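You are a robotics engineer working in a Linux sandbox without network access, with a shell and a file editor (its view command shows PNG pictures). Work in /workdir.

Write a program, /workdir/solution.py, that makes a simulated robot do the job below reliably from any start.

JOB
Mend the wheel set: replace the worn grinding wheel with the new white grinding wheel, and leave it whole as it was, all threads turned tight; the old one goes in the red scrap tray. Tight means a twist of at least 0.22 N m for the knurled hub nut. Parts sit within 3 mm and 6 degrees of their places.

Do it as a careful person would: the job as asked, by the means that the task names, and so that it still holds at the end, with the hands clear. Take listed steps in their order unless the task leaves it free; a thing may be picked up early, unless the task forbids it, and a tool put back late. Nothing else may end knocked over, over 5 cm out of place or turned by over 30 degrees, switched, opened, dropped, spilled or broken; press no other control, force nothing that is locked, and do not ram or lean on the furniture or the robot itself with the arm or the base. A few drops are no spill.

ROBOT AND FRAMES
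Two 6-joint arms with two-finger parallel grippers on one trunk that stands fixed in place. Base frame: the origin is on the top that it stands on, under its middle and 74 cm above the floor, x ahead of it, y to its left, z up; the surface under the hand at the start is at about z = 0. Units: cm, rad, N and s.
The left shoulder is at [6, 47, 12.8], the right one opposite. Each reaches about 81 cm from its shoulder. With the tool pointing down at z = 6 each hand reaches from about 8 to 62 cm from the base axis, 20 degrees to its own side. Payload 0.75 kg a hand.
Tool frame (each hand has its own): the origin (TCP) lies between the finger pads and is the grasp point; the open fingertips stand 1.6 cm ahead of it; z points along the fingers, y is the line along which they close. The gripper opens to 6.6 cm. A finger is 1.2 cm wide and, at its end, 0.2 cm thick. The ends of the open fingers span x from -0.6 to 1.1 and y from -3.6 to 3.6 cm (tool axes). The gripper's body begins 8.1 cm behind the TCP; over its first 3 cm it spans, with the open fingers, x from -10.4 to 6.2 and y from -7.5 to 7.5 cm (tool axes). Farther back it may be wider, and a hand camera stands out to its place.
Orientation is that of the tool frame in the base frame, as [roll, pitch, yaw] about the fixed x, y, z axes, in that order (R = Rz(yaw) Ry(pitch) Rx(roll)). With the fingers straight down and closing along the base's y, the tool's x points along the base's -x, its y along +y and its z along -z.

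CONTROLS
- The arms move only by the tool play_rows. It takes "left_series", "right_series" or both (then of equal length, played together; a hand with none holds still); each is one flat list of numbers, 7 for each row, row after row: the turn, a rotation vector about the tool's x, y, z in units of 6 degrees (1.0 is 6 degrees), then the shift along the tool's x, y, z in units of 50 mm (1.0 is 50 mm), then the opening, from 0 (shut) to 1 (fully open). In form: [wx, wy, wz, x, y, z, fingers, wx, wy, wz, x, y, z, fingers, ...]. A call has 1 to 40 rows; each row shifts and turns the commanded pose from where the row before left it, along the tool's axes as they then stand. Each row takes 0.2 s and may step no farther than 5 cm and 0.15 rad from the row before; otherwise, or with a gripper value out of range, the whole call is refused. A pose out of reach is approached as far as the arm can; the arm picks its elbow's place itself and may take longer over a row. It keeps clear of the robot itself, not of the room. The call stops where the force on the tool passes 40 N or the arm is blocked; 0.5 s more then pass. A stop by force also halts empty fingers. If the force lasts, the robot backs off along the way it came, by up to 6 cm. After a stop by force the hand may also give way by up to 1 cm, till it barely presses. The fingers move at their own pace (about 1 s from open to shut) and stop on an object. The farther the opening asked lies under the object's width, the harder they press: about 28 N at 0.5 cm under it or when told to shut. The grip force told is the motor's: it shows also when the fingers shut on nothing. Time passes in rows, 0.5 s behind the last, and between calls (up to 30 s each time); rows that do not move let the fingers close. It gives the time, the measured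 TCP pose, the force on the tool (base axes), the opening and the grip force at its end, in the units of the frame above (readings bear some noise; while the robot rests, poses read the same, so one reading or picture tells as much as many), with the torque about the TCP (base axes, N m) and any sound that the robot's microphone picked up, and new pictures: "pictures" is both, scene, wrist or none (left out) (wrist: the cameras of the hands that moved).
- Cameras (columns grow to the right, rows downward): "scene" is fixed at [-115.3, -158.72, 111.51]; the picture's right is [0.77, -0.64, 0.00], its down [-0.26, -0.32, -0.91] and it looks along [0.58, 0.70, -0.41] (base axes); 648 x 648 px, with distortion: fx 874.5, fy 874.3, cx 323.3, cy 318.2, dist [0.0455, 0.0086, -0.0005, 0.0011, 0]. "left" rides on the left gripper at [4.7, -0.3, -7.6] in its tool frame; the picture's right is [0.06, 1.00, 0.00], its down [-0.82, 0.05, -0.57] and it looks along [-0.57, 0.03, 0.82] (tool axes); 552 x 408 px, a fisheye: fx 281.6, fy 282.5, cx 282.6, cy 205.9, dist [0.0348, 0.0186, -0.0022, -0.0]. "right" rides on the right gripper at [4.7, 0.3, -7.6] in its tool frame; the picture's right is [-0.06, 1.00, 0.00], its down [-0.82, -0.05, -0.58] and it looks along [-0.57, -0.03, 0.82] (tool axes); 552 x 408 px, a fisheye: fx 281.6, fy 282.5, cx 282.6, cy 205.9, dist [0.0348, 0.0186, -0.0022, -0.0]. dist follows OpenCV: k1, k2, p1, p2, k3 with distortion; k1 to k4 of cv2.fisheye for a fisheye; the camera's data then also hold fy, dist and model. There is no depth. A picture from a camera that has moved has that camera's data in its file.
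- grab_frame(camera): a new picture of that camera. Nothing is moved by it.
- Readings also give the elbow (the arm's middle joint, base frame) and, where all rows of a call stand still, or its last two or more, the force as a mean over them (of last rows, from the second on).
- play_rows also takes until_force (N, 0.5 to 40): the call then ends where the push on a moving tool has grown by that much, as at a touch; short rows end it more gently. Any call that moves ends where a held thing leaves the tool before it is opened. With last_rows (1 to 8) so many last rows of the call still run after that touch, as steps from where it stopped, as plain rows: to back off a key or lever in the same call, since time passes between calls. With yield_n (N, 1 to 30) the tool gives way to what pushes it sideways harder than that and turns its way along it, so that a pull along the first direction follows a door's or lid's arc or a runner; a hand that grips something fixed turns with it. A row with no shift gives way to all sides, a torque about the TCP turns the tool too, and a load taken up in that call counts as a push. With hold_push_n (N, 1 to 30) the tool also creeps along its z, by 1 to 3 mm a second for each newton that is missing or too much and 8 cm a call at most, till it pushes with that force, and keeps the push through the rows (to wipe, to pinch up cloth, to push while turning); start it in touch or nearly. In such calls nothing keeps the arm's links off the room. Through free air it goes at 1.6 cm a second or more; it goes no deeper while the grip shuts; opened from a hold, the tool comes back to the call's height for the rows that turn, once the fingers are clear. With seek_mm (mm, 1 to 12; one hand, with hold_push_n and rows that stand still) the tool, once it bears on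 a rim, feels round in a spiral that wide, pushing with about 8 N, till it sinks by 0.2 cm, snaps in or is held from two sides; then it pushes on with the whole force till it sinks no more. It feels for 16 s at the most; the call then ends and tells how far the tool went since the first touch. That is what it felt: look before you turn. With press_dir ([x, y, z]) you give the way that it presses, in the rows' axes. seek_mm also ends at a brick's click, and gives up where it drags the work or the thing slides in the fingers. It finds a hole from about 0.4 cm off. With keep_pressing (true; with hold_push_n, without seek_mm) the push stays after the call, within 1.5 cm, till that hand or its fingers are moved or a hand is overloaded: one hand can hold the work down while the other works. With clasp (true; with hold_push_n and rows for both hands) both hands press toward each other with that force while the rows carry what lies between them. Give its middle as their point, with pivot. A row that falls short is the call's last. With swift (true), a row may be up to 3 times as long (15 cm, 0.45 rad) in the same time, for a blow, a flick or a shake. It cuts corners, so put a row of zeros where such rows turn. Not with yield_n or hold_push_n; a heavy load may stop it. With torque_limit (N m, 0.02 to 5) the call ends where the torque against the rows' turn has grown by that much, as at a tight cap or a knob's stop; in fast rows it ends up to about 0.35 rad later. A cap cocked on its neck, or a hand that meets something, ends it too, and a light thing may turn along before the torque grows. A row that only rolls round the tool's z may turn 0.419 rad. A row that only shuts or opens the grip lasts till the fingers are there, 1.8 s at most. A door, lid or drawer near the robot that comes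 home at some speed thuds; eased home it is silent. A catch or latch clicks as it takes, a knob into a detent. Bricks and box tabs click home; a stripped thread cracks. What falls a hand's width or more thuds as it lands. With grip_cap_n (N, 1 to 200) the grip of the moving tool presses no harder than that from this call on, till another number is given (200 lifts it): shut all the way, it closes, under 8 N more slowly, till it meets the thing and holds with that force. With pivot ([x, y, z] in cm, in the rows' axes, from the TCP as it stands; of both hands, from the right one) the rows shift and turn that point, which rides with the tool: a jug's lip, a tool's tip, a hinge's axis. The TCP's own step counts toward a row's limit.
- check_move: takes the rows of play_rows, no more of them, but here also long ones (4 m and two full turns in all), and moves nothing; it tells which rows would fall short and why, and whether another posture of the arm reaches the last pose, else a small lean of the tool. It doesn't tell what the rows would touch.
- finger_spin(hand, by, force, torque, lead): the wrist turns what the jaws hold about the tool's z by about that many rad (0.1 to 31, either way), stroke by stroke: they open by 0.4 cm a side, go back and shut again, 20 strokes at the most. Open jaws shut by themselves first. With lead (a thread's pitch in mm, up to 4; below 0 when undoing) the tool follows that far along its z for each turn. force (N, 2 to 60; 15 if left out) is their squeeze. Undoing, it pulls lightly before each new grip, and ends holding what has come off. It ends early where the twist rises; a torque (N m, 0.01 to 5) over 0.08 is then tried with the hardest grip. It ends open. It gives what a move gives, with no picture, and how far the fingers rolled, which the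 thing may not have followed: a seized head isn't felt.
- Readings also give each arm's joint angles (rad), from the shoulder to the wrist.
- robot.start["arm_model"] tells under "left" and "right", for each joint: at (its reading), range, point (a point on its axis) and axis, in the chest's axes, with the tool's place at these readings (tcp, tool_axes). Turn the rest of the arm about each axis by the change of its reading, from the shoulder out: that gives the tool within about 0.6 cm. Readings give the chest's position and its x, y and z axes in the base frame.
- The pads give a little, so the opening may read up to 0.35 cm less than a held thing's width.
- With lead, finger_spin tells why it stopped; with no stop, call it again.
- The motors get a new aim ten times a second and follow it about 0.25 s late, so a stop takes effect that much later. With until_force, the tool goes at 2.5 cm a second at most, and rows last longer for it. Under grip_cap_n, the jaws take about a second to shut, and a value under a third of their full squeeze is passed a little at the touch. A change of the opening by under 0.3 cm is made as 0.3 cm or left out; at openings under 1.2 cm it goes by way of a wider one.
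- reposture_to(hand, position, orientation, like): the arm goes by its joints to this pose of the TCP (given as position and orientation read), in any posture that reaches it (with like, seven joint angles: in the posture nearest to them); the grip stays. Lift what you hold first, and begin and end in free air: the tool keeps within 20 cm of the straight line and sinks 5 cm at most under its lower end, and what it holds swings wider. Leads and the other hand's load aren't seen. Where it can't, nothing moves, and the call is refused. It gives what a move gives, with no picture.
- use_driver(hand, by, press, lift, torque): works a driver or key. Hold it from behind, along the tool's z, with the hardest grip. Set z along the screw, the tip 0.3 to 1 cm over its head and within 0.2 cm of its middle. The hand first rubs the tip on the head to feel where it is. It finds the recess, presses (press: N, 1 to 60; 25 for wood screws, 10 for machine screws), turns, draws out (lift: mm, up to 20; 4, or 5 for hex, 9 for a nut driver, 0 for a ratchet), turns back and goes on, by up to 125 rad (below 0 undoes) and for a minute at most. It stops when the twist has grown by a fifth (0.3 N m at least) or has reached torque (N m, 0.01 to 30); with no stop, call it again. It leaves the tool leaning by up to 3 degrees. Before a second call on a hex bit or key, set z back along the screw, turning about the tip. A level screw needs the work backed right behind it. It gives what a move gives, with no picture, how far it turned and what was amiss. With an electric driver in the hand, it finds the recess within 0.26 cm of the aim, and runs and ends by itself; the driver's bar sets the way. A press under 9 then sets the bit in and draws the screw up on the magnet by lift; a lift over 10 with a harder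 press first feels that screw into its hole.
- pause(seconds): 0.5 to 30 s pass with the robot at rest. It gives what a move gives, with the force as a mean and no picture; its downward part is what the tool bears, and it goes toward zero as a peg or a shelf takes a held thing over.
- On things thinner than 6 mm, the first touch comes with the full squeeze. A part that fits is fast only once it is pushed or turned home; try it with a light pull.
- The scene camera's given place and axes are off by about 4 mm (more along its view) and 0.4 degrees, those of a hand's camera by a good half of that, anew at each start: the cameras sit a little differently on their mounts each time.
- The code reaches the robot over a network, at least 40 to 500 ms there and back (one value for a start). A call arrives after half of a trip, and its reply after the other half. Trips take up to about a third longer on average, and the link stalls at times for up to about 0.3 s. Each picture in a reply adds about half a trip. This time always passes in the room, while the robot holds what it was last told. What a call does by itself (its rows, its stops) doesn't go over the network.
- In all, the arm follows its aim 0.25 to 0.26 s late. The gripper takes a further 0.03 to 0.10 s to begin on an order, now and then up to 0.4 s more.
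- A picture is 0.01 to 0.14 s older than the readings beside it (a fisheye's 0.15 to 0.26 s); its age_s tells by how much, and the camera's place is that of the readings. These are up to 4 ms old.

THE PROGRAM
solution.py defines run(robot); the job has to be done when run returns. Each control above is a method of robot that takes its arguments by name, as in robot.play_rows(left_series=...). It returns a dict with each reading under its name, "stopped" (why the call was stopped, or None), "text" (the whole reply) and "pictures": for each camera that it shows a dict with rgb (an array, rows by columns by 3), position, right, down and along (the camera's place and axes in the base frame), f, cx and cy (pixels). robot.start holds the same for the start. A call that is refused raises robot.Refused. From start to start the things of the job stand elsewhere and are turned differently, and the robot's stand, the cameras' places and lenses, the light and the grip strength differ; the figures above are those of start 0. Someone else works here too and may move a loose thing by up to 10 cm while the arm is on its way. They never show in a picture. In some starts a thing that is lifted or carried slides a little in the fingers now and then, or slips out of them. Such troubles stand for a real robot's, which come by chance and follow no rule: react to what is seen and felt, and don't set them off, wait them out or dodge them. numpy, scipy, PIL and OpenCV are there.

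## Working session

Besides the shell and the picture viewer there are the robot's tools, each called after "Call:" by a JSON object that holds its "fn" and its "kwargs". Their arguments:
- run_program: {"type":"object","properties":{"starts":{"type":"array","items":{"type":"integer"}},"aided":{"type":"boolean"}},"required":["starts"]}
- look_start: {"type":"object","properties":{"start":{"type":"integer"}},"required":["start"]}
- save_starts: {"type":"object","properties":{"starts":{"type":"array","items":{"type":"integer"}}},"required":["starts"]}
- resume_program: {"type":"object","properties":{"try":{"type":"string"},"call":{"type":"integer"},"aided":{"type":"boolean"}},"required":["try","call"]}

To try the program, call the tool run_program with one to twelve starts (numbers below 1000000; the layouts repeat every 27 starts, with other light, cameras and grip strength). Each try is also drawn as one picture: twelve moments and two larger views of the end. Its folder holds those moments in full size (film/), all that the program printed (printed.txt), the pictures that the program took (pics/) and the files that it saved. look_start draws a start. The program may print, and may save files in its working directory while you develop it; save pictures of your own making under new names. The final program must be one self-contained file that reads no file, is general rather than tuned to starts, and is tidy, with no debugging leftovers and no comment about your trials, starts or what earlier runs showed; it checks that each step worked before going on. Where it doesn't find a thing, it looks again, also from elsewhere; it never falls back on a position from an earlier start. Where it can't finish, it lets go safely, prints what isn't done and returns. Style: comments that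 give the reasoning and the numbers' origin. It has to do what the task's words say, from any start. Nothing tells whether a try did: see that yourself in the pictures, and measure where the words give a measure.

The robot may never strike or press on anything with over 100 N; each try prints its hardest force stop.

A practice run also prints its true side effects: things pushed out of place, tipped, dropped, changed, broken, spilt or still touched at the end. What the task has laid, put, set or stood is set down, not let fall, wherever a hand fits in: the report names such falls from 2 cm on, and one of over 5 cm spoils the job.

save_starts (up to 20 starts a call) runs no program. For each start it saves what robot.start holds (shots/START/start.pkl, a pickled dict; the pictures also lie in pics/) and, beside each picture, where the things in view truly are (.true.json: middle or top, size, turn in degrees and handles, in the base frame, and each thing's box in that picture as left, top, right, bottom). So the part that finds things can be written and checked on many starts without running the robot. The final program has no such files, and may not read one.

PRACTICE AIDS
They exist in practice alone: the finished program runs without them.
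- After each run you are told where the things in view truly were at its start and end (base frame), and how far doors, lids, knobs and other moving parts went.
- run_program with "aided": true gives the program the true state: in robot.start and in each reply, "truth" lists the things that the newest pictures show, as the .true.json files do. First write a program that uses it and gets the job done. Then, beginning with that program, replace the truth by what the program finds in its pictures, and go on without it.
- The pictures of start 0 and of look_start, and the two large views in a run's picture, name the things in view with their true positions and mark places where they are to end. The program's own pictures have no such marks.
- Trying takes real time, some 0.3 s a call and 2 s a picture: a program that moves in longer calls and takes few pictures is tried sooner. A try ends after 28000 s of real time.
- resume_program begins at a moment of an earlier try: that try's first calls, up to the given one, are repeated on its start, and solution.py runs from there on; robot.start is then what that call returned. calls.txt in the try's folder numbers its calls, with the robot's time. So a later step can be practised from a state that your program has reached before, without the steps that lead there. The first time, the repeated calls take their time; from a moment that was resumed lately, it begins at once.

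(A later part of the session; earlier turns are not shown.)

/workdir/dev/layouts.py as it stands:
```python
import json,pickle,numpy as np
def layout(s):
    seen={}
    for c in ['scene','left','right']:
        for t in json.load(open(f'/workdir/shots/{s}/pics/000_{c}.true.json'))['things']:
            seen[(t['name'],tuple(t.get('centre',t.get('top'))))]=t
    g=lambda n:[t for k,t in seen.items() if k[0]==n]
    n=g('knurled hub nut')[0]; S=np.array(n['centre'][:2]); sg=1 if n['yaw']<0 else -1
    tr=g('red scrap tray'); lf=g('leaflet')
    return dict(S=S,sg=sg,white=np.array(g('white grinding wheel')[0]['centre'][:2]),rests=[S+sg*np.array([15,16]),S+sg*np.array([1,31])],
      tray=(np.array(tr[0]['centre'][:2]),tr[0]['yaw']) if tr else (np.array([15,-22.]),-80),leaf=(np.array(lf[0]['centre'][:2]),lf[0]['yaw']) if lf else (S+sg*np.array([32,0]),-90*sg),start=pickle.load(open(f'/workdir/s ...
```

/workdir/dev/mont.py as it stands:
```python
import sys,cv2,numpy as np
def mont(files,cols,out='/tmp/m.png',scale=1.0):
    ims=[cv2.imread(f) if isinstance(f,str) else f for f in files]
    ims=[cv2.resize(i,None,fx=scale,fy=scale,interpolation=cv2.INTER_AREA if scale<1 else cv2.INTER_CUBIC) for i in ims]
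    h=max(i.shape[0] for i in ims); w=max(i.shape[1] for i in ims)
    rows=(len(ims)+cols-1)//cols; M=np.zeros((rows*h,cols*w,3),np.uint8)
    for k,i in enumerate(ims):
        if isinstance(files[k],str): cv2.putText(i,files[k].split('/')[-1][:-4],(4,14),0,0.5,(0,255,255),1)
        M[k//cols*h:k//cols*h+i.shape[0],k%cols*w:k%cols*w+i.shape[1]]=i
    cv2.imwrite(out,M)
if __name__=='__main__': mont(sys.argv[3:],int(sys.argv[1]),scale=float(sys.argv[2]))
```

```bash
cd /workdir; grep -n "PICK\|PRINT\|LOWER\|SCREWED\|LOCAT\|STOPPED" runs/037_start103/log.txt | cut -c1-220; ls runs/037_start103 | head -100 | tr '\n' ' '
```

```text
12:#58 103s PICK nut right bearing 345 roll 0 clear 2.1 [ 1.44  0.54  0.87 -0.04  1.78 -1.42]
33:#109 226s LOWER nut [ 10.39 -13.46   0.  ] bearing 45 clear 2.5 [ 1.44  0.06  2.01 -0.04  1.14 -2.47]
40:#115 235s PICK collar left bearing 30 roll 0 clear 2.5 [ 1.44  0.32  1.23 -0.01  1.59 -1.19]
48:#129 258s LOWER collar [-5.61 14.54  0.  ] bearing 15 clear 2.5 [ 1.93  0.07  1.99 -0.02  1.08 -0.97]
55:#135 266s PICK flange left bearing 135 roll 0 clear 2.5 [ 1.44  0.32  1.23 -0.01  1.59  0.64]
64:#150 289s LOWER flange [-5.61 22.54  0.  ] bearing 150 clear 2.2 [ 2.03 -0.15  2.25 -0.02  1.04  1.49]
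71:#156 297s PICK pink wheel right bearing 285 roll 180 clear 2.3 [ 0.96 -0.09  2.42  1.91  1.01 -0.79]
82:#177 336s LOWER pink wheel [ 11.7  -28.55   3.4 ] bearing 322 clear 2.1 [ 0.03 -0.01  2.25  0.64  2.   -0.99]
89:#185 351s PICK spacer right bearing 0 roll 0 clear 2.5 [ 1.44  0.55  0.84 -0.04  1.81 -1.68]
99:#202 381s LOWER spacer [ -9.61 -21.46   0.  ] bearing 0 clear 2.5 [ 2.11 -0.08  2.14 -0.04  1.13 -1.01]
106:#208 390s PICK worn wheel left bearing 30 roll 0 clear 1.7 [ 0.77  0.37  1.63  1.12  1.68 -0.51]
118:#228 429s LOWER worn wheel [11.59 23.19  0.4 ] bearing 7 clear 2.5 [ 0.64  0.05  1.88  0.51  1.81 -0.85]
126:#235 444s PICK white wheel right bearing 270 roll 180 clear 2.5 [ 0.46 -0.16  2.42  1.53  1.06 -0.58]
138:#255 481s LOWER white wheel [12.39  2.54  6.9 ] bearing 292 clear 2.5 [ 0.87  0.    2.3   1.73  1.16 -0.72]
145:#267 509s PICK spacer right bearing 0 roll 0 clear 2.5 [ 2.11 -0.08  2.14 -0.04  1.14 -1.01]
158:#284 537s LOWER spacer [12.39  2.54  8.2 ] bearing 0 clear 2.5 [ 1.44  0.55  0.84 -0.04  1.81 -1.68]
165:#295 562s PICK pink wheel right bearing 322 roll 180 clear 2.0 [ 0.02 -0.01  2.24  0.63  2.   -1.  ]
177:#315 598s LOWER pink wheel [12.39  2.54 10.7 ] bearing 300 clear 2.5 [ 0.82  0.1   2.17  1.59  1.29 -0.66]
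184:#327 624s PICK flange left bearing 150 roll 0 clear 2.0 [ 2.03 -0.16  2.26 -0.02  1.04  1.49]
194:#342 647s PRINT Trying again, since the flange is not in the fingers.
195:#343 647s LOCATE flange [-5.63 22.62  3.49] err [-0.92 -1.02  3.49] tilt 0.1/0 true [-5.1, 23.6, 0.8]
210:#352 661s LOCATED flange [-5.05 23.56 -0.  ] err [-0.34 -0.09 -0.  ] tilt 0.0/0 true [-5.1, 23.6, 0.8] None
211:#352 661s PICK flange left bearing 15 roll 0 clear 2.0 [ 2.03 -0.19  2.29 -0.02  1.04 -0.87]
224:#369 689s LOWER flange [12.39  2.54 12.  ] bearing 0 clear 2.5 [ 1.44  0.32  1.23 -0.01  1.59 -1.71]
231:#380 711s PICK collar left bearing 15 roll 0 clear 2.0 [ 1.93  0.07  1.99 -0.02  1.08 -0.97]
244:#397 735s LOWER collar [12.39  2.54 13.6 ] bearing 0 clear 2.5 [ 1.44  0.32  1.23 -0.01  1.59 -1.71]
251:#409 757s PICK nut right bearing 45 roll 0 clear 2.0 [ 1.44  0.06  2.   -0.04  1.14 -2.48]
264:#426 784s LOWER nut [12.39  2.54 15.75] bearing 0 clear 2.1 [ 1.44  0.54  0.87 -0.04  1.78 -1.68]
274:#442 808s SCREWED False
275:#444 810s PRINT Trying again, since the nut did not run down its thread and tighten.
276:#445 810s LOCATE nut [12.39  2.54 15.15] err [-1.2  -6.1   1.65] tilt 0.0/90 true [13.2, 8.6, 14.5]
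291:#452 819s LOCATED nut [12.77  8.12 14.48] err [ 0.    0.04 -0.02] tilt 90.0/90 true [13.2, 8.6, 14.5] pink wheel
309:#471 849s LOCATE nut [12.77  8.12 14.48] err [-5.1  -8.26 13.08] tilt 90.0/180 true [18.3, 16.9, 1.4]
324:#481 864s LOCATED nut [18.33 17.03  0.4 ] err [-0.36  0.09  0.  ] tilt 0.0/180 true [18.3, 16.9, 1.4] tray
325:#481 864s PICK nut left bearing 210 roll 0 clear 2.5 [ 1.2   0.    2.06 -0.01  1.07  1.71]
333:#491 882s PRINT Trying again, since the fingers did not get round the nut.
334:#492 882s LOCATE nut [18.47 16.98  0.4 ] err [-0.22  0.04  0.  ] tilt 0.0/180 true [18.3, 16.9, 1.4]
354:#499 892s LOCATED nut [18.42 16.88  0.4 ] err [-0.27 -0.06  0.  ] tilt 0.0/180 true [18.3, 16.9, 1.4] tray
355:#499 892s PICK nut left bearing 270 roll 0 clear 2.2 [ 1.2   0.01  2.05 -0.01  1.08  2.75]
369:#509 910s PRINT Trying again, since the fingers did not get round the nut.
370:#510 910s LOCATE nut [18.62 17.16  0.4 ] err [-0.07  0.32  0.  ] tilt 0.0/180 true [18.3, 16.8, 1.4]
390:#517 920s LOCATED nut [18.4  16.76  0.4 ] err [-0.29 -0.08  0.  ] tilt 0.0/180 true [18.3, 16.8, 1.4] tray
391:#517 920s PICK nut left bearing 240 roll 0 clear 1.7 [ 1.2   0.01  2.05 -0.01  1.08  2.23]
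407:#526 936s PRINT Trying again, since the fingers did not get round the nut.
408:#527 936s LOCATE nut [18.59 17.    0.4 ] err [-0.5   0.75  0.  ] tilt 0.0/180 true [18.7, 16.2, 1.4]
428:#534 946s LOCATED nut [18.86 16.2   0.4 ] err [-0.23 -0.04  0.  ] tilt 0.0/180 true [18.7, 16.2, 1.4] tray
429:#534 946s PICK nut left bearing 105 roll 0 clear 1.4 [ 1.19  0.03  2.02 -0.01  1.08 -0.13]
447:#546 964s PRINT Trying again, since the fingers did not get round the nut.
448:#547 964s LOCATE nut [19.06 16.34  0.4 ] err [-0.23  0.4   0.  ] tilt 0.0/180 true [18.9, 15.9, 1.4]
468:#554 974s LOCATED nut [19.1  16.04  0.  ] err [-0.19  0.1  -0.4 ] tilt 0.0/180 true [18.9, 15.9, 1.4] None
469:#554 974s PRINT Trying again, since no way was found to move the nut.
470:#555 974s LOCATE nut [19.1  16.04  0.  ] err [-0.19  0.1  -0.4 ] tilt 0.0/180 true [18.9, 15.9, 1.4]
490:#562 986s LOCATED nut [19.16 16.1   0.  ] err [-0.13  0.16 -0.4 ] tilt 0.0/180 true [18.9, 15.9, 1.4] None
491:#562 986s PRINT Trying again, since no way was found to move the nut.
492:#563 986s LOCATE nut [19.16 16.1   0.  ] err [-0.13  0.16 -0.4 ] tilt 0.0/180 true [18.9, 15.9, 1.4]
512:#570 997s LOCATED nut [19.07 16.13  0.  ] err [-0.22  0.19 -0.4 ] tilt 0.0/180 true [18.9, 15.9, 1.4] None
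513:#570 997s PRINT Trying again, since no way was found to move the nut.
514:#571 997s LOCATE nut [19.07 16.13  0.  ] err [-0.22  0.19 -0.4 ] tilt 0.0/180 true [18.9, 15.9, 1.4]
534:#578 1008s LOCATED nut [19.85 15.84  0.  ] err [ 0.56 -0.1  -0.4 ] tilt 0.0/180 true [18.9, 15.9, 1.4] None
535:#578 1008s PICK nut left bearing 270 roll 0 clear -0.7 [ 1.17  0.06  2.   -0.01  1.07  2.73]
549:#587 1024s PRINT Trying again, since the fingers did not get round the nut.
550:#588 1024s LOCATE nut [19.16 16.01  0.  ] err [-0.13  0.26 -0.4 ] tilt 0.0/180 true [18.9, 15.7, 1.4]
570:#595 1034s LOCATED nut [19.9  15.67 -0.  ] err [ 0.61 -0.07 -0.4 ] tilt 0.0/180 true [18.9, 15.7, 1.4] None
571:#595 1034s PICK nut left bearing 90 roll 0 clear -0.9 [ 1.17  0.06  2.   -0.01  1.08 -0.42]
578:#600 1043s PRINT Trying again, since the nut is not where it was.
579:#601 1043s LOCATE nut [19.9  15.67 -0.  ] err [ 0.61 -0.07 -0.4 ] tilt 0.0/180 true [18.9, 15.7, 1.4]
599:#608 1052s LOCATED nut [19.1  15.88  0.  ] err [-0.19  0.14 -0.4 ] tilt 0.0/180 true [18.9, 15.7, 1.4] None
600:#608 1052s PRINT Trying again, since no way was found to move the nut.
601:#609 1052s LOCATE nut [19.1  15.88  0.  ] err [-0.19  0.14 -0.4 ] tilt 0.0/180 true [18.9, 15.7, 1.4]
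621:#616 1064s LOCATED nut [19.22 15.95  0.  ] err [-0.07  0.2  -0.4 ] tilt 0.0/180 true [18.9, 15.7, 1.4] None
622:#616 1064s STOPPED the nut could not be brought to its place Traceback (most recent call last):
calls.txt film film.png log.txt pics printed.txt rec.pkl s02.pkl s03.pkl s04.pkl s05.pkl s06.pkl s07.pkl s08.pkl s09.pkl s10.pkl s11.pkl s12.pkl s13.pkl solution.py v01.pkl v01_gripnut.jpg v02.pkl v02_refindnut.jpg v03.pkl v03_gripcollar.jpg v04.pkl v04_refindcollar.jpg v05.pkl v05_gripflange.jpg v06.pkl v06_refindflange.jpg v07.pkl v07_grippinkwheel.jpg v08.pkl v08_refindrest.jpg v09.pkl v09_refindpinkwheel.jpg v10.pkl v10_gripspacer.jpg v11.pkl v11_refindspacer.jpg v12.pkl v12_gripwornwheel.jpg v13.pkl v13_refindtray.jpg v14.pkl v14_refindwornwheel.jpg v15.pkl v15_refindwhitewheel.jpg v16.pkl v16_gripwhitewheel.jpg v17.pkl v17_refindwhitewheel.jpg v18.pkl v18_refindspacer.jpg v19.pkl v19_gripspacer.jpg v20.pkl v20_refindspacer.jpg v21.pkl v21_refindpinkwheel.jpg v22.pkl v22_grippinkwheel.jpg v23.pkl v23_refindpinkwheel.jpg v24.pkl v24_refindflange.jpg v25.pkl v25_rimflange.jpg v26.pkl v26_rimflange.jpg v27.pkl v27_refindflange.jpg v28.pkl v28_gripflange.jpg v29.pkl v29_refindflange.jpg v30.pkl v30_refindcollar.jpg v31.pkl v31_gripcollar.jpg v32.pkl v32_refindcollar.jpg v33.pkl v33_refindnut.jpg v34.pkl v34_gripnut.jpg v35.pkl v35_rimnut.jpg v36.pkl v36_rimnut.jpg v37.pkl v37_rimnut.jpg v38.pkl v38_rimnut.jpg v39.pkl v39_refindnut.jpg v40.pkl v40_rimnut.jpg 
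```

View /workdir/runs/037_start103/film.png

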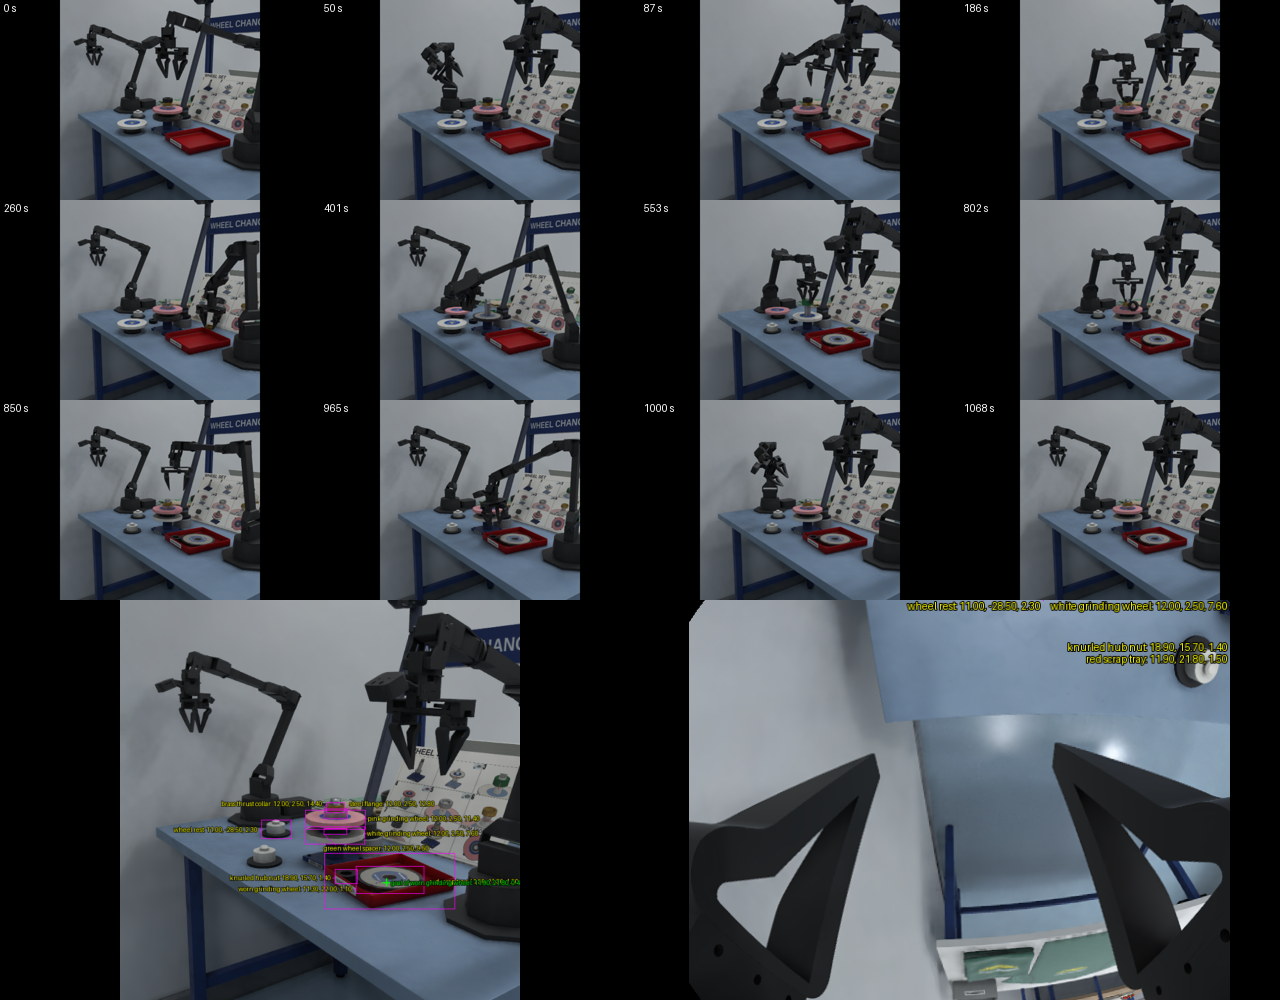

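```bash
cd /workdir; sed -n 251,335p runs/037_start103/log.txt | cut -c1-240; sed -n 426,446p runs/037_start103/calls.txt | cut -c1-260
```

```text
#409 757s PICK nut right bearing 45 roll 0 clear 2.0 [ 1.44  0.06  2.   -0.04  1.14 -2.48]
#414 766s   search nut 1 [ 10.5  -13.27  -0.     0.  ] 0.92
#414 766s   refind True nut [ 10.56 -13.39  -0.  ] err [ 0.17 -0.03 -0.  ] tilt 0.0/0 true [10.0, -13.4, 1.0]
#415 766s    check_move  ['every row is in reach']
#417 770s   ease right True z 2.71 lag [-0.04  0.04  0.05] gap 6.6 
#418 772s   ease right True z 1.94 lag [-0.08  0.03  0.04] gap 6.6 
#420 773s       TRUTH knurled hub nut [ 10.  -13.4   1.1] -> [  9.9 -13.4   1.8] 1
#420 774s   ease right True z 2.74 lag [-0.08 -0.07 -0.31] gap 4.87 true [ -2.1 -15.9   1.8] tilt 1
#421 774s       TRUTH knurled hub nut [  9.9 -13.4   1.8] -> [  9.9 -13.4   4.2] 1
#421 776s   ease right True z 5.10 lag [-0.09 -0.1  -0.24] gap 4.87 true [ -2.1 -15.9   4.2] tilt 1
#422 779s   ease right True z 8.06 lag [ 0.02 -0.08 -0.34] gap 4.87 true [ -2.  -15.9   7.2] tilt 1
#423 779s    check_move  ['every row is in reach']
#426 784s   grip [-0.38 -0.06  2.36] [  0.   -0.  -57.3] nut [12.02  2.65 17.57] err [-0.37  0.01 -0.53] tilt 0.1/0 true [12.0, 2.6, 19.1] slack [-0.03 -0.01 -0.02]
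#426 784s LOWER nut [12.39  2.54 15.75] bearing 0 clear 2.1 [ 1.44  0.54  0.87 -0.04  1.78 -1.68]
#430 793s   wriggle 0.3 True z 18.47 lag [ 0.19 -0.02  0.16] gap 4.87 true [ 0.6  0.  17.6] tilt 0
#431 794s   ease right True z 18.47 lag [ 0.18 -0.03  0.28] gap 4.87 true [ 0.6  0.  17.6] tilt 0
#433 797s   roll -2.85 -> -2.84 twist 0.07 lag [ 0.26 -0.07  0.11] gap 6.17
#437 802s    play_rows stopped in row 2 (right hand): the torque grew by the amount asked; the commanded pose is now the measured one []
#437 802s   roll 2.85 -> -2.73 twist 0.87 lag [0. 0. 0.] gap 2.5
#438 803s   roll -2.67 -> -2.74 twist 0.14 lag [-0.01  0.01 -0.  ] gap 2.51
#439 804s   roll -2.61 -> -2.72 twist 0.47 lag [-0.02 -0.01 -0.  ] gap 2.5
#440 805s   roll -2.55 -> -2.67 twist 0.75 lag [-0.02 -0.03 -0.01] gap 2.51
#442 808s   roll -1.69 -> -1.78 twist 0.0 lag [-0.09  0.    0.3 ] gap 6.57
#442 808s SCREWED False
#444 810s PRINT Trying again, since the nut did not run down its thread and tighten.
#445 810s LOCATE nut [12.39  2.54 15.15] err [-1.2  -6.1   1.65] tilt 0.0/90 true [13.2, 8.6, 14.5]
#452 819s   search nut 2 [2.06 6.16 0.   0.  ] 0.59
#452 819s   search nut 2 [12.14  2.51 15.15  0.  ] 0.32
#452 819s   search nut 2 [ 8.67 16.31  1.7   0.  ] 0.51
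#452 819s   search nut 2 None 0.0
#452 819s   search nut 2 [12.81  8.02 12.    0.  ] 0.67
#452 819s   search nut 2 None 0.0
#452 819s   search nut 2 None 0.0
#452 819s   search nut 2 [10.05 14.89  0.4   0.  ] 0.5
#452 819s   search nut 2 None 0.0
#452 819s   search nut 2 None 0.0
#452 819s   search nut 2 None 0.0
#452 819s   search nut 2 None 0.0
#452 819s   search nut 2 [12.81  8.09 14.48  0.55] 0.8
#452 819s   on rim True nut [12.77  8.12 14.48] err [ 0.    0.04 -0.02] tilt 90.0/90 true [13.2, 8.6, 14.5]
#452 819s LOCATED nut [12.77  8.12 14.48] err [ 0.    0.04 -0.02] tilt 90.0/90 true [13.2, 8.6, 14.5] pink wheel
#452 819s TIP nut [12.77  8.12 14.48] err [ 0.    0.04 -0.02] tilt 90.0/90 true [13.2, 8.6, 14.5]
#455 827s   ease left True z 23.10 lag [0.03 0.06 0.03] gap 0.0 
#456 829s   ease left True z 21.84 lag [ 0.    0.04 -0.04] gap 0.0 
#457 830s   ease left True z 20.56 lag [ 0.01 -0.   -0.11] gap 0.0 
#458 832s   ease left True z 19.64 lag [-0.03  0.05  0.16] gap 0.0 
#459 833s   ease left True z 18.15 lag [-0.05  0.   -0.12] gap 0.0 
#460 835s   ease left True z 16.97 lag [-0.04  0.06 -0.1 ] gap 0.0 
#461 836s   ease left True z 15.79 lag [-0.02 -0.02 -0.09] gap 0.0 
#462 838s   ease left True z 16.46 lag [ 0.01  0.02 -0.02] gap 0.0 
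#463 840s   ease left True z 17.07 lag [-0.03  0.    0.  ] gap 0.0 
#464 841s   ease left True z 17.61 lag [-0.04  0.04 -0.06] gap 0.0 
#465 841s       TRUTH knurled hub nut [13.9  8.9 14.6] -> [18.3 13.9  3.9] 95
#465 843s   ease left True z 18.17 lag [-0.1   0.12 -0.1 ] gap 0.0 
#466 843s       TRUTH knurled hub nut [18.3 13.9  3.9] -> [18.3 16.9  1.4] 180
#466 845s   ease left True z 18.74 lag [-0.07  0.13 -0.14] gap 0.0 
#467 846s   ease left True z 19.32 lag [-0.02  0.22 -0.15] gap 0.0 
#470 849s TIPPED nut [12.77  8.12 14.48] err [-5.1  -8.26 13.08] tilt 90.0/180 true [18.3, 16.9, 1.4]
#471 849s LOCATE nut [12.77  8.12 14.48] err [-5.1  -8.26 13.08] tilt 90.0/180 true [18.3, 16.9, 1.4]
#481 864s   search nut 2 [18.35 17.19  0.    0.  ] 0.68
#481 864s   search nut 2 [12.16  1.83 14.6   0.  ] 0.35
#481 864s   search nut 2 [16.71 18.38  1.7   0.  ] 0.55
#481 864s   search nut 2 None 0.0
#481 864s   search nut 2 [ 7.25 -3.44 12.    0.  ] 0.54
#481 864s   search nut 2 None 0.0
#481 864s   search nut 2 None 0.0
#481 864s   search nut 2 [18.33 17.03  0.4   0.  ] 0.94
#481 864s   search nut 2 None 0.0
#481 864s   search nut 2 None 0.0
#481 864s   search nut 2 None 0.0
#481 864s   search nut 2 None 0.0
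#481 864s   search nut 2 [19.06 16.63  2.88  2.54] 0.68
#481 864s   on rim False nut [18.33 17.03  0.4 ] err [-0.36  0.09  0.  ] tilt 0.0/180 true [18.3, 16.9, 1.4]
#481 864s LOCATED nut [18.33 17.03  0.4 ] err [-0.36  0.09  0.  ] tilt 0.0/180 true [18.3, 16.9, 1.4] tray
#481 864s PICK nut left bearing 210 roll 0 clear 2.5 [ 1.2   0.    2.06 -0.01  1.07  1.71]
#486 873s   search nut 1 [18.47 16.98  0.4   0.  ] 0.95
#486 873s   refind True nut [18.47 16.98  0.4 ] err [-0.22  0.04  0.  ] tilt 0.0/180 true [18.3, 16.9, 1.4]
#487 873s    check_move  ['every row is in reach']
#489 877s   ease left True z 3.48 lag [0.01 0.01 0.41] gap 6.6 
#490 879s    play_rows stopped in row 3 (left hand): the force on the tool passed its limit at 45 N (the readings are from after the stop); the commanded pose is now the measured one ['stops so far: 1, the hardest at 45 N']
#490 879s   ease left False z 3.52 lag [0. 0. 0.] gap 6.6 
#491 882s    play_rows  ['stops so far: 1, the hardest at 45 N']
#491 882s PRINT Trying again, since the fingers did not get round the nut.
#492 882s LOCATE nut [18.47 16.98  0.4 ] err [-0.22  0.04  0.  ] tilt 0.0/180 true [18.3, 16.9, 1.4]
#493 884s    reposture_to  ['stops so far: 1, the hardest at 45 N']
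426 783.9 s grab_frame
427 785.4 s play_rows
428 786.7 s play_rows
429 788.1 s play_rows
430 792.9 s play_rows
431 793.9 s play_rows
432 795.4 s play_rows
433 796.9 s play_rows
434 797.9 s play_rows
435 799.4 s play_rows
436 800.5 s play_rows
437 801.6 s play_rows
438 802.6 s play_rows
439 803.6 s play_rows
440 804.6 s play_rows
441 806.2 s play_rows
442 807.6 s play_rows
443 808.6 s play_rows
444 810.0 s play_rows
445 810.3 s grab_frame
446 812.0 s reposture_to
```

```bash
cd /workdir; python3 dev/mont.py 3 0.8 runs/037_start103/v33_refindnut.jpg runs/037_start103/v34_gripnut.jpg runs/037_start103/v35_rimnut.jpg runs/037_start103/v36_rimnut.jpg runs/037_start103/v37_rimnut.jpg runs/037_start103/v39_refindnut.jpg
```

```text
(no output)
```

View /tmp/m.png

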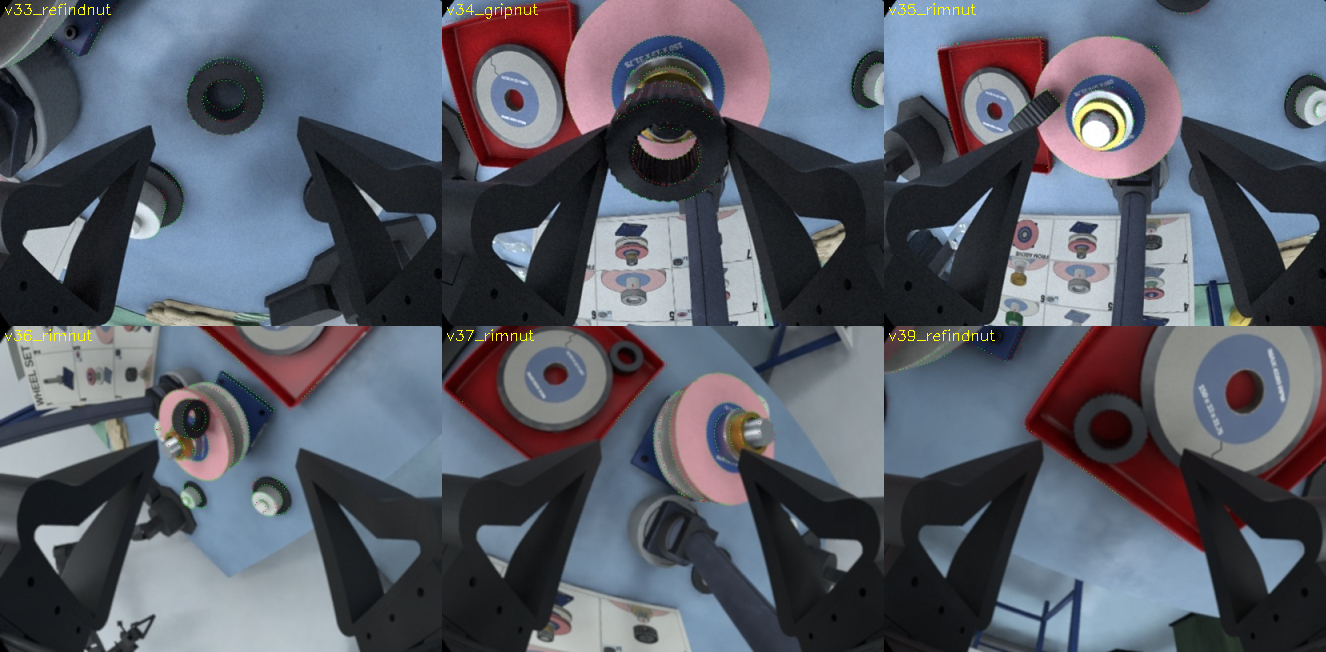

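```bash
cd /workdir; grep -n "PICK\|PRINT\|LOWER\|SCREWED\|LOCAT\|STOPPED" runs/037_start105/log.txt | cut -c1-220 | head -70
```

```text
12:#55 100s PICK nut right bearing 180 roll 0 clear 2.1 [ 1.45  0.53  0.87 -0.02  1.74  1.43]
33:#106 223s LOWER nut [ 12.18 -13.35   0.  ] bearing 120 clear 2.5 [ 1.4   0.06  1.99 -0.02  1.1   2.42]
40:#112 231s PICK collar left bearing 30 roll 0 clear 2.5 [ 1.42  0.31  1.24  0.03  1.61 -1.19]
47:#125 254s PRINT Trying again, since the collar is not in the fingers.
48:#126 254s LOCATE collar [12.2   2.57 18.07] err [ 0.11 -0.17  3.82] tilt 0.3/13 true [11.9, 2.6, 15.0]
62:#134 264s LOCATED collar [11.97  2.71 13.6 ] err [-0.11 -0.04 -0.65] tilt 0.0/13 true [11.9, 2.6, 15.0] hub
63:#134 264s PICK collar left bearing 60 roll 0 clear 2.5 [ 1.42  0.3   1.25  0.03  1.61 -0.66]
71:#148 287s LOWER collar [28.18  6.65  0.  ] bearing 60 clear 2.4 [ 1.06  0.42  1.47  0.03  1.27 -1.03]
90:#169 322s PRINT Trying again, since the collar does not go down to its seat.
93:#173 328s LOWER collar [28.18  6.65  0.  ] bearing 330 clear 2.1 [ 1.06  0.42  1.47  0.03  1.27 -2.6 ]
112:#194 364s PRINT Trying again, since the collar does not go down to its seat.
115:#198 373s LOWER collar [28.18  6.65  0.  ] bearing 150 clear 2.1 [1.06 0.42 1.47 0.03 1.27 0.54]
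134:#219 408s PRINT Trying again, since the collar does not go down to its seat.
137:#223 414s LOWER collar [28.18  6.65  0.  ] bearing 240 clear 2.4 [1.06 0.42 1.47 0.03 1.27 2.11]
156:#246 452s PRINT Trying again, since the collar does not go down to its seat.
159:#250 457s LOWER collar [28.18  6.65  0.  ] bearing 210 clear 1.7 [1.06 0.42 1.47 0.03 1.27 1.59]
178:#271 492s PRINT Trying again, since the collar does not go down to its seat.
181:#275 497s LOWER collar [28.18  6.65  0.  ] bearing 180 clear 1.7 [1.06 0.42 1.47 0.03 1.27 1.07]
200:#296 532s PRINT Trying again, since the collar does not go down to its seat.
203:#300 538s LOWER collar [28.18  6.65  0.  ] bearing 105 clear 1.7 [ 1.06  0.42  1.47  0.03  1.27 -0.24]
219:#321 574s PRINT Trying again, since the collar does not go down to its seat.
222:#325 578s LOWER collar [28.18  6.65  0.  ] bearing 60 clear 1.2 [ 1.06  0.42  1.47  0.03  1.27 -1.03]
243:#351 620s PRINT Trying again, since the collar does not go down to its seat.
246:#355 626s LOWER collar [28.18  6.65  0.  ] bearing 150 clear 0.9 [1.06 0.42 1.47 0.03 1.27 0.54]
265:#376 662s PRINT Trying again, since the collar does not go down to its seat.
268:#380 669s LOWER collar [28.18  6.65  0.  ] bearing 285 clear 1.5 [1.06 0.42 1.47 0.03 1.27 2.9 ]
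276:#386 678s PICK flange left bearing 255 roll 0 clear 2.5 [1.42 0.31 1.24 0.03 1.61 2.74]
285:#401 699s LOWER flange [-1.82 20.65  0.  ] bearing 180 clear 2.5 [ 1.85 -0.14  2.24  0.03  1.06  1.86]
292:#407 708s PICK pink wheel right bearing 292 roll 180 clear 2.5 [ 0.89 -0.01  2.31  1.75  1.11 -0.75]
303:#426 743s LOWER pink wheel [ 11.34 -28.33   3.4 ] bearing 322 clear 2.5 [ 0.03 -0.04  2.27  0.66  1.95 -1.02]
310:#433 757s PICK spacer right bearing 0 roll 0 clear 2.5 [ 1.45  0.54  0.84 -0.02  1.77 -1.71]
320:#450 787s LOWER spacer [ -1.82 -23.35   0.  ] bearing 315 clear 2.5 [ 1.9  -0.25  2.3  -0.01  1.09 -0.49]
327:#456 795s PICK worn wheel left bearing 135 roll 180 clear 1.5 [ 2.12 -0.1   2.27 -1.38  1.22  0.54]
336:#473 832s PRINT Trying again, since the worn wheel did not come up.
337:#474 832s LOCATE worn wheel [12.2   2.62  6.9 ] err [ 0.01 -0.03 -0.05] tilt 0.0/0 true [12.0, 2.5, 7.6]
351:#481 843s LOCATED worn wheel [12.16  2.61  6.9 ] err [-0.02 -0.03 -0.05] tilt 0.0/0 true [12.0, 2.5, 7.6] hub
352:#481 843s PICK worn wheel left bearing 135 roll 0 clear 1.5 [ 2.12 -0.1   2.27 -1.37  1.22 -2.6 ]
364:#500 881s LOWER worn wheel [17.82 23.    0.4 ] bearing 180 clear 2.5 [ 2.01 -0.23  2.19 -0.67  1.61 -2.55]
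373:#507 897s PICK white wheel right bearing 262 roll 180 clear 2.5 [ 0.44 -0.19  2.44  1.61  0.93 -0.62]
385:#528 937s LOWER white wheel [12.18  2.65  6.9 ] bearing 300 clear 2.5 [ 0.84  0.09  2.18  1.61  1.24 -0.7 ]
394:#543 973s PICK spacer right bearing 300 roll 0 clear 2.5 [ 1.9  -0.25  2.31 -0.01  1.09 -0.22]
407:#560 1000s LOWER spacer [12.18  2.65  8.2 ] bearing 195 clear 2.5 [ 1.45  0.54  0.84 -0.02  1.77  1.17]
415:#573 1027s PICK pink wheel right bearing 322 roll 0 clear 2.5 [ 0.03 -0.03  2.26  0.65  1.96  2.12]
427:#593 1065s LOWER pink wheel [12.18  2.65 10.7 ] bearing 300 clear 2.5 [0.84 0.09 2.18 1.61 1.24 2.44]
434:#607 1094s PICK flange left bearing 75 roll 0 clear 2.0 [ 1.85 -0.15  2.25  0.03  1.06  0.03]
447:#626 1122s LOWER flange [12.18  2.65 12.  ] bearing 45 clear 2.5 [ 1.42  0.31  1.24  0.03  1.61 -0.92]
454:#636 1143s PICK collar left bearing 60 roll 0 clear 2.0 [ 1.05  0.43  1.46  0.03  1.27 -1.03]
467:#656 1171s LOWER collar [12.18  2.65 13.6 ] bearing 30 clear 2.5 [ 1.42  0.31  1.24  0.03  1.61 -1.19]
474:#668 1193s PICK nut right bearing 225 roll 0 clear 2.0 [ 1.4   0.05  2.   -0.02  1.1   0.59]
487:#685 1219s LOWER nut [12.18  2.65 15.75] bearing 165 clear 2.1 [ 1.45  0.53  0.87 -0.02  1.74  1.69]
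508:#735 1310s SCREWED True
```

```bash
cd /workdir; cat dev/dbg.py; cat dev/t_grip.py; cat dev/off.py
```

```text
import pickle, os, time, threading, sys, types, traceback
T0=time.time(); ALARM=[600]
def _watch():
    while time.time()-T0<ALARM[0]: threading.Event().wait(2)
    log('WATCHDOG'); os._exit(3)
threading.Thread(target=_watch,daemon=True).start()
np.set_printoptions(precision=2, suppress=True, linewidth=190)
NAMES={'pink grinding wheel':'pink wheel','white grinding wheel':'white wheel','worn grinding wheel':'worn wheel','steel flange':'flange','brass thrust collar':'collar','knurled hub nut':'nut','green wheel spacer':'spacer','wheel rest':'rest','red scrap tray':'tray','leaflet':'leaflet'}
SPY=[None]
def log(*a):
    with open('log.txt','a') as f: print(*(['#%d %.0fs'%(SPY[0].n,SPY[0].t)] if SPY[0] else []),*a,file=f)
class Spy:
    """counts calls, keeps the newest truth"""
    def __init__(s,robot,n=0): s.r=robot; s.start=robot.start; s.Refused=robot.Refused; s.n=n; s.truth=robot.start.get('truth',[]); s.t=0; SPY[0]=s; s.aided='truth' in robot.start; s.last={}; s.call=None
    def __getattr__(s,name):
        def f(**kw):
            try: d=getattr(s.r,name)(**kw)
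            except s.Refused as e: log('REFUSED',name,str(e)[:300]); raise
            s.n+=1; s.call=(name,kw)
            if d.get('truth'):
                s.truth=d['truth']
                for t in s.truth:
                    if 'centre' not in t: continue
                    old=s.last.setdefault(t['name'],[]); c=np.array(t['centre'])
                    if t['name']!='wheel rest': del old[:-1]
                    if not old or min(np.linalg.norm(c-o) for o in old)>0.25:
                        if old and (t['name'] not in NAMES or NAMES[t['name']] in('rest','tray','leaflet') or c[2]<5): log('      TRUTH',t['name'],old[-1],'->',c,t.get('tilt'))
                        old.append(c)
            s.t=d.get('time_s',s.t)
            extra=[l for l in d['text'].split('\n') if not l.startswith(('left_','right_','chest','time_s','taken','left joints','right joints','truth'))]
            if extra or d['stopped']: log('   %s'%(name),d['stopped'] or '',[e[:400] for e in extra if e not in str(d['stopped'])])
            return d
        return f
def true_of(spy,name):
    return [t for t in spy.truth if NAMES.get(t['name'])==name]
def versus(thing):
    """estimate minus truth"""
    ts=true_of(SPY[0],thing.name)
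    if not ts: return '%s %s (no truth)'%(thing.name,thing.p)
    c=thing.p+thing.R[:,2]*(thing.height/2); t=min(ts,key=lambda t:np.linalg.norm(np.array(t['centre'])[:2]-c[:2]))
    return '%s %s err %s tilt %.1f/%s'%(thing.name,thing.p,c-t['centre'],np.degrees(np.arccos(min(1,thing.R[2,2]))),t.get('tilt'))
def draw(view,edges=None,k=1):
    im=cv2.resize(view.picture['rgb'][:,:,::-1],None,fx=k,fy=k,interpolation=cv2.INTER_CUBIC)
    if edges is not None:
        for (u,v),w in zip(edges.target-edges.miss[:,None]*edges.normal,edges.weight): cv2.circle(im,(int((u+.5)*k),int((v+.5)*k)),int(k>1),(0,255,0) if w>0.08 else (0,0,255),-1)
    return im
def boot():
    m=types.ModuleType(__name__); m.__dict__.update(globals()); sys.modules[__name__]=m
class P(pickle.Pickler):
    def persistent_id(s,o): return 'robot' if isinstance(o,Spy) else None
def save(o,tag):
    f=open(tag+'.pkl','wb'); P(f).dump((o,SPY[0].n)); f.close(); log('saved',tag)
def load(path,robot=None):
    class U(pickle.Unpickler):
        def find_class(s,m,n): return globals()[n] if n in globals() and isinstance(globals()[n],type) and not m.startswith(('numpy','scipy')) else super().find_class(m,n)
        def persistent_load(s,i): return robot
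    return U(open(path,'rb')).load()
exec(open('/workdir/dev/views.py').read())
for run in sys.argv[1:]:
  for f,job,v,part,true in views(run,'grip'):
    if part.is_wheel: continue
    arm=v.arm; p,R=arm.pose
    hp,hR=from_above(part,0); ih=(-hp@hR,hR.T)
    start=(p+R@ih[0],R@ih[1]); pads=p+0.8*R[:,2]; t=time.time(); fits=[]
    for slide,tilt in itertools.product((0,0.7,1.4),(0,-0.25,0.25)):
        turn=from_rotvec(tilt*R[:,1]); v.slack[:]=0; v.place()
        part.p,part.R=pads+turn@(start[0]+slide*R[:,2]-pads),turn@start[1]
        e,=adjust([v],[part],[([part],[0.4,0.4,0.4,0.08,0.08,0])],reaches=(16,10,6,3))
        fits.append((e.weight.mean(),e.weight.sum(),(part.p-p)@R,np.degrees(np.arccos(part.R[2,2])),part.p+part.R[:,2]*part.height/2))
    truth=pickle.load(open(f.split('_grip')[0]+'.pkl','rb'))[5]; tt=[x for x in truth if NAMES.get(x['name'])==part.name]
    b=max(fits,key=lambda x:x[0])
    print(f[-30:],'%.1fs'%(time.time()-t),'true tilt',tt and tt[0]['tilt'],'best',b[2],'%.0f'%b[3],'err',b[4]-(true+part.R[:,2]*part.height/2) if true is not None else '')
    print('     ',' '.join('%.2f(%.1f,%.0f)'%(x[0],x[2][2],x[3]) for x in fits))
import sys,pickle,json,glob,time; sys.path.insert(0,'/workdir/dev')
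for f in sorted(glob.glob('/workdir/src/*.py')): exec(compile(open(f).read(),f,'exec'))
from layouts import layout
from mont import mont
np.set_printoptions(precision=2,suppress=True,linewidth=200)
class Still:
    def __init__(s,start): s.start=start
```

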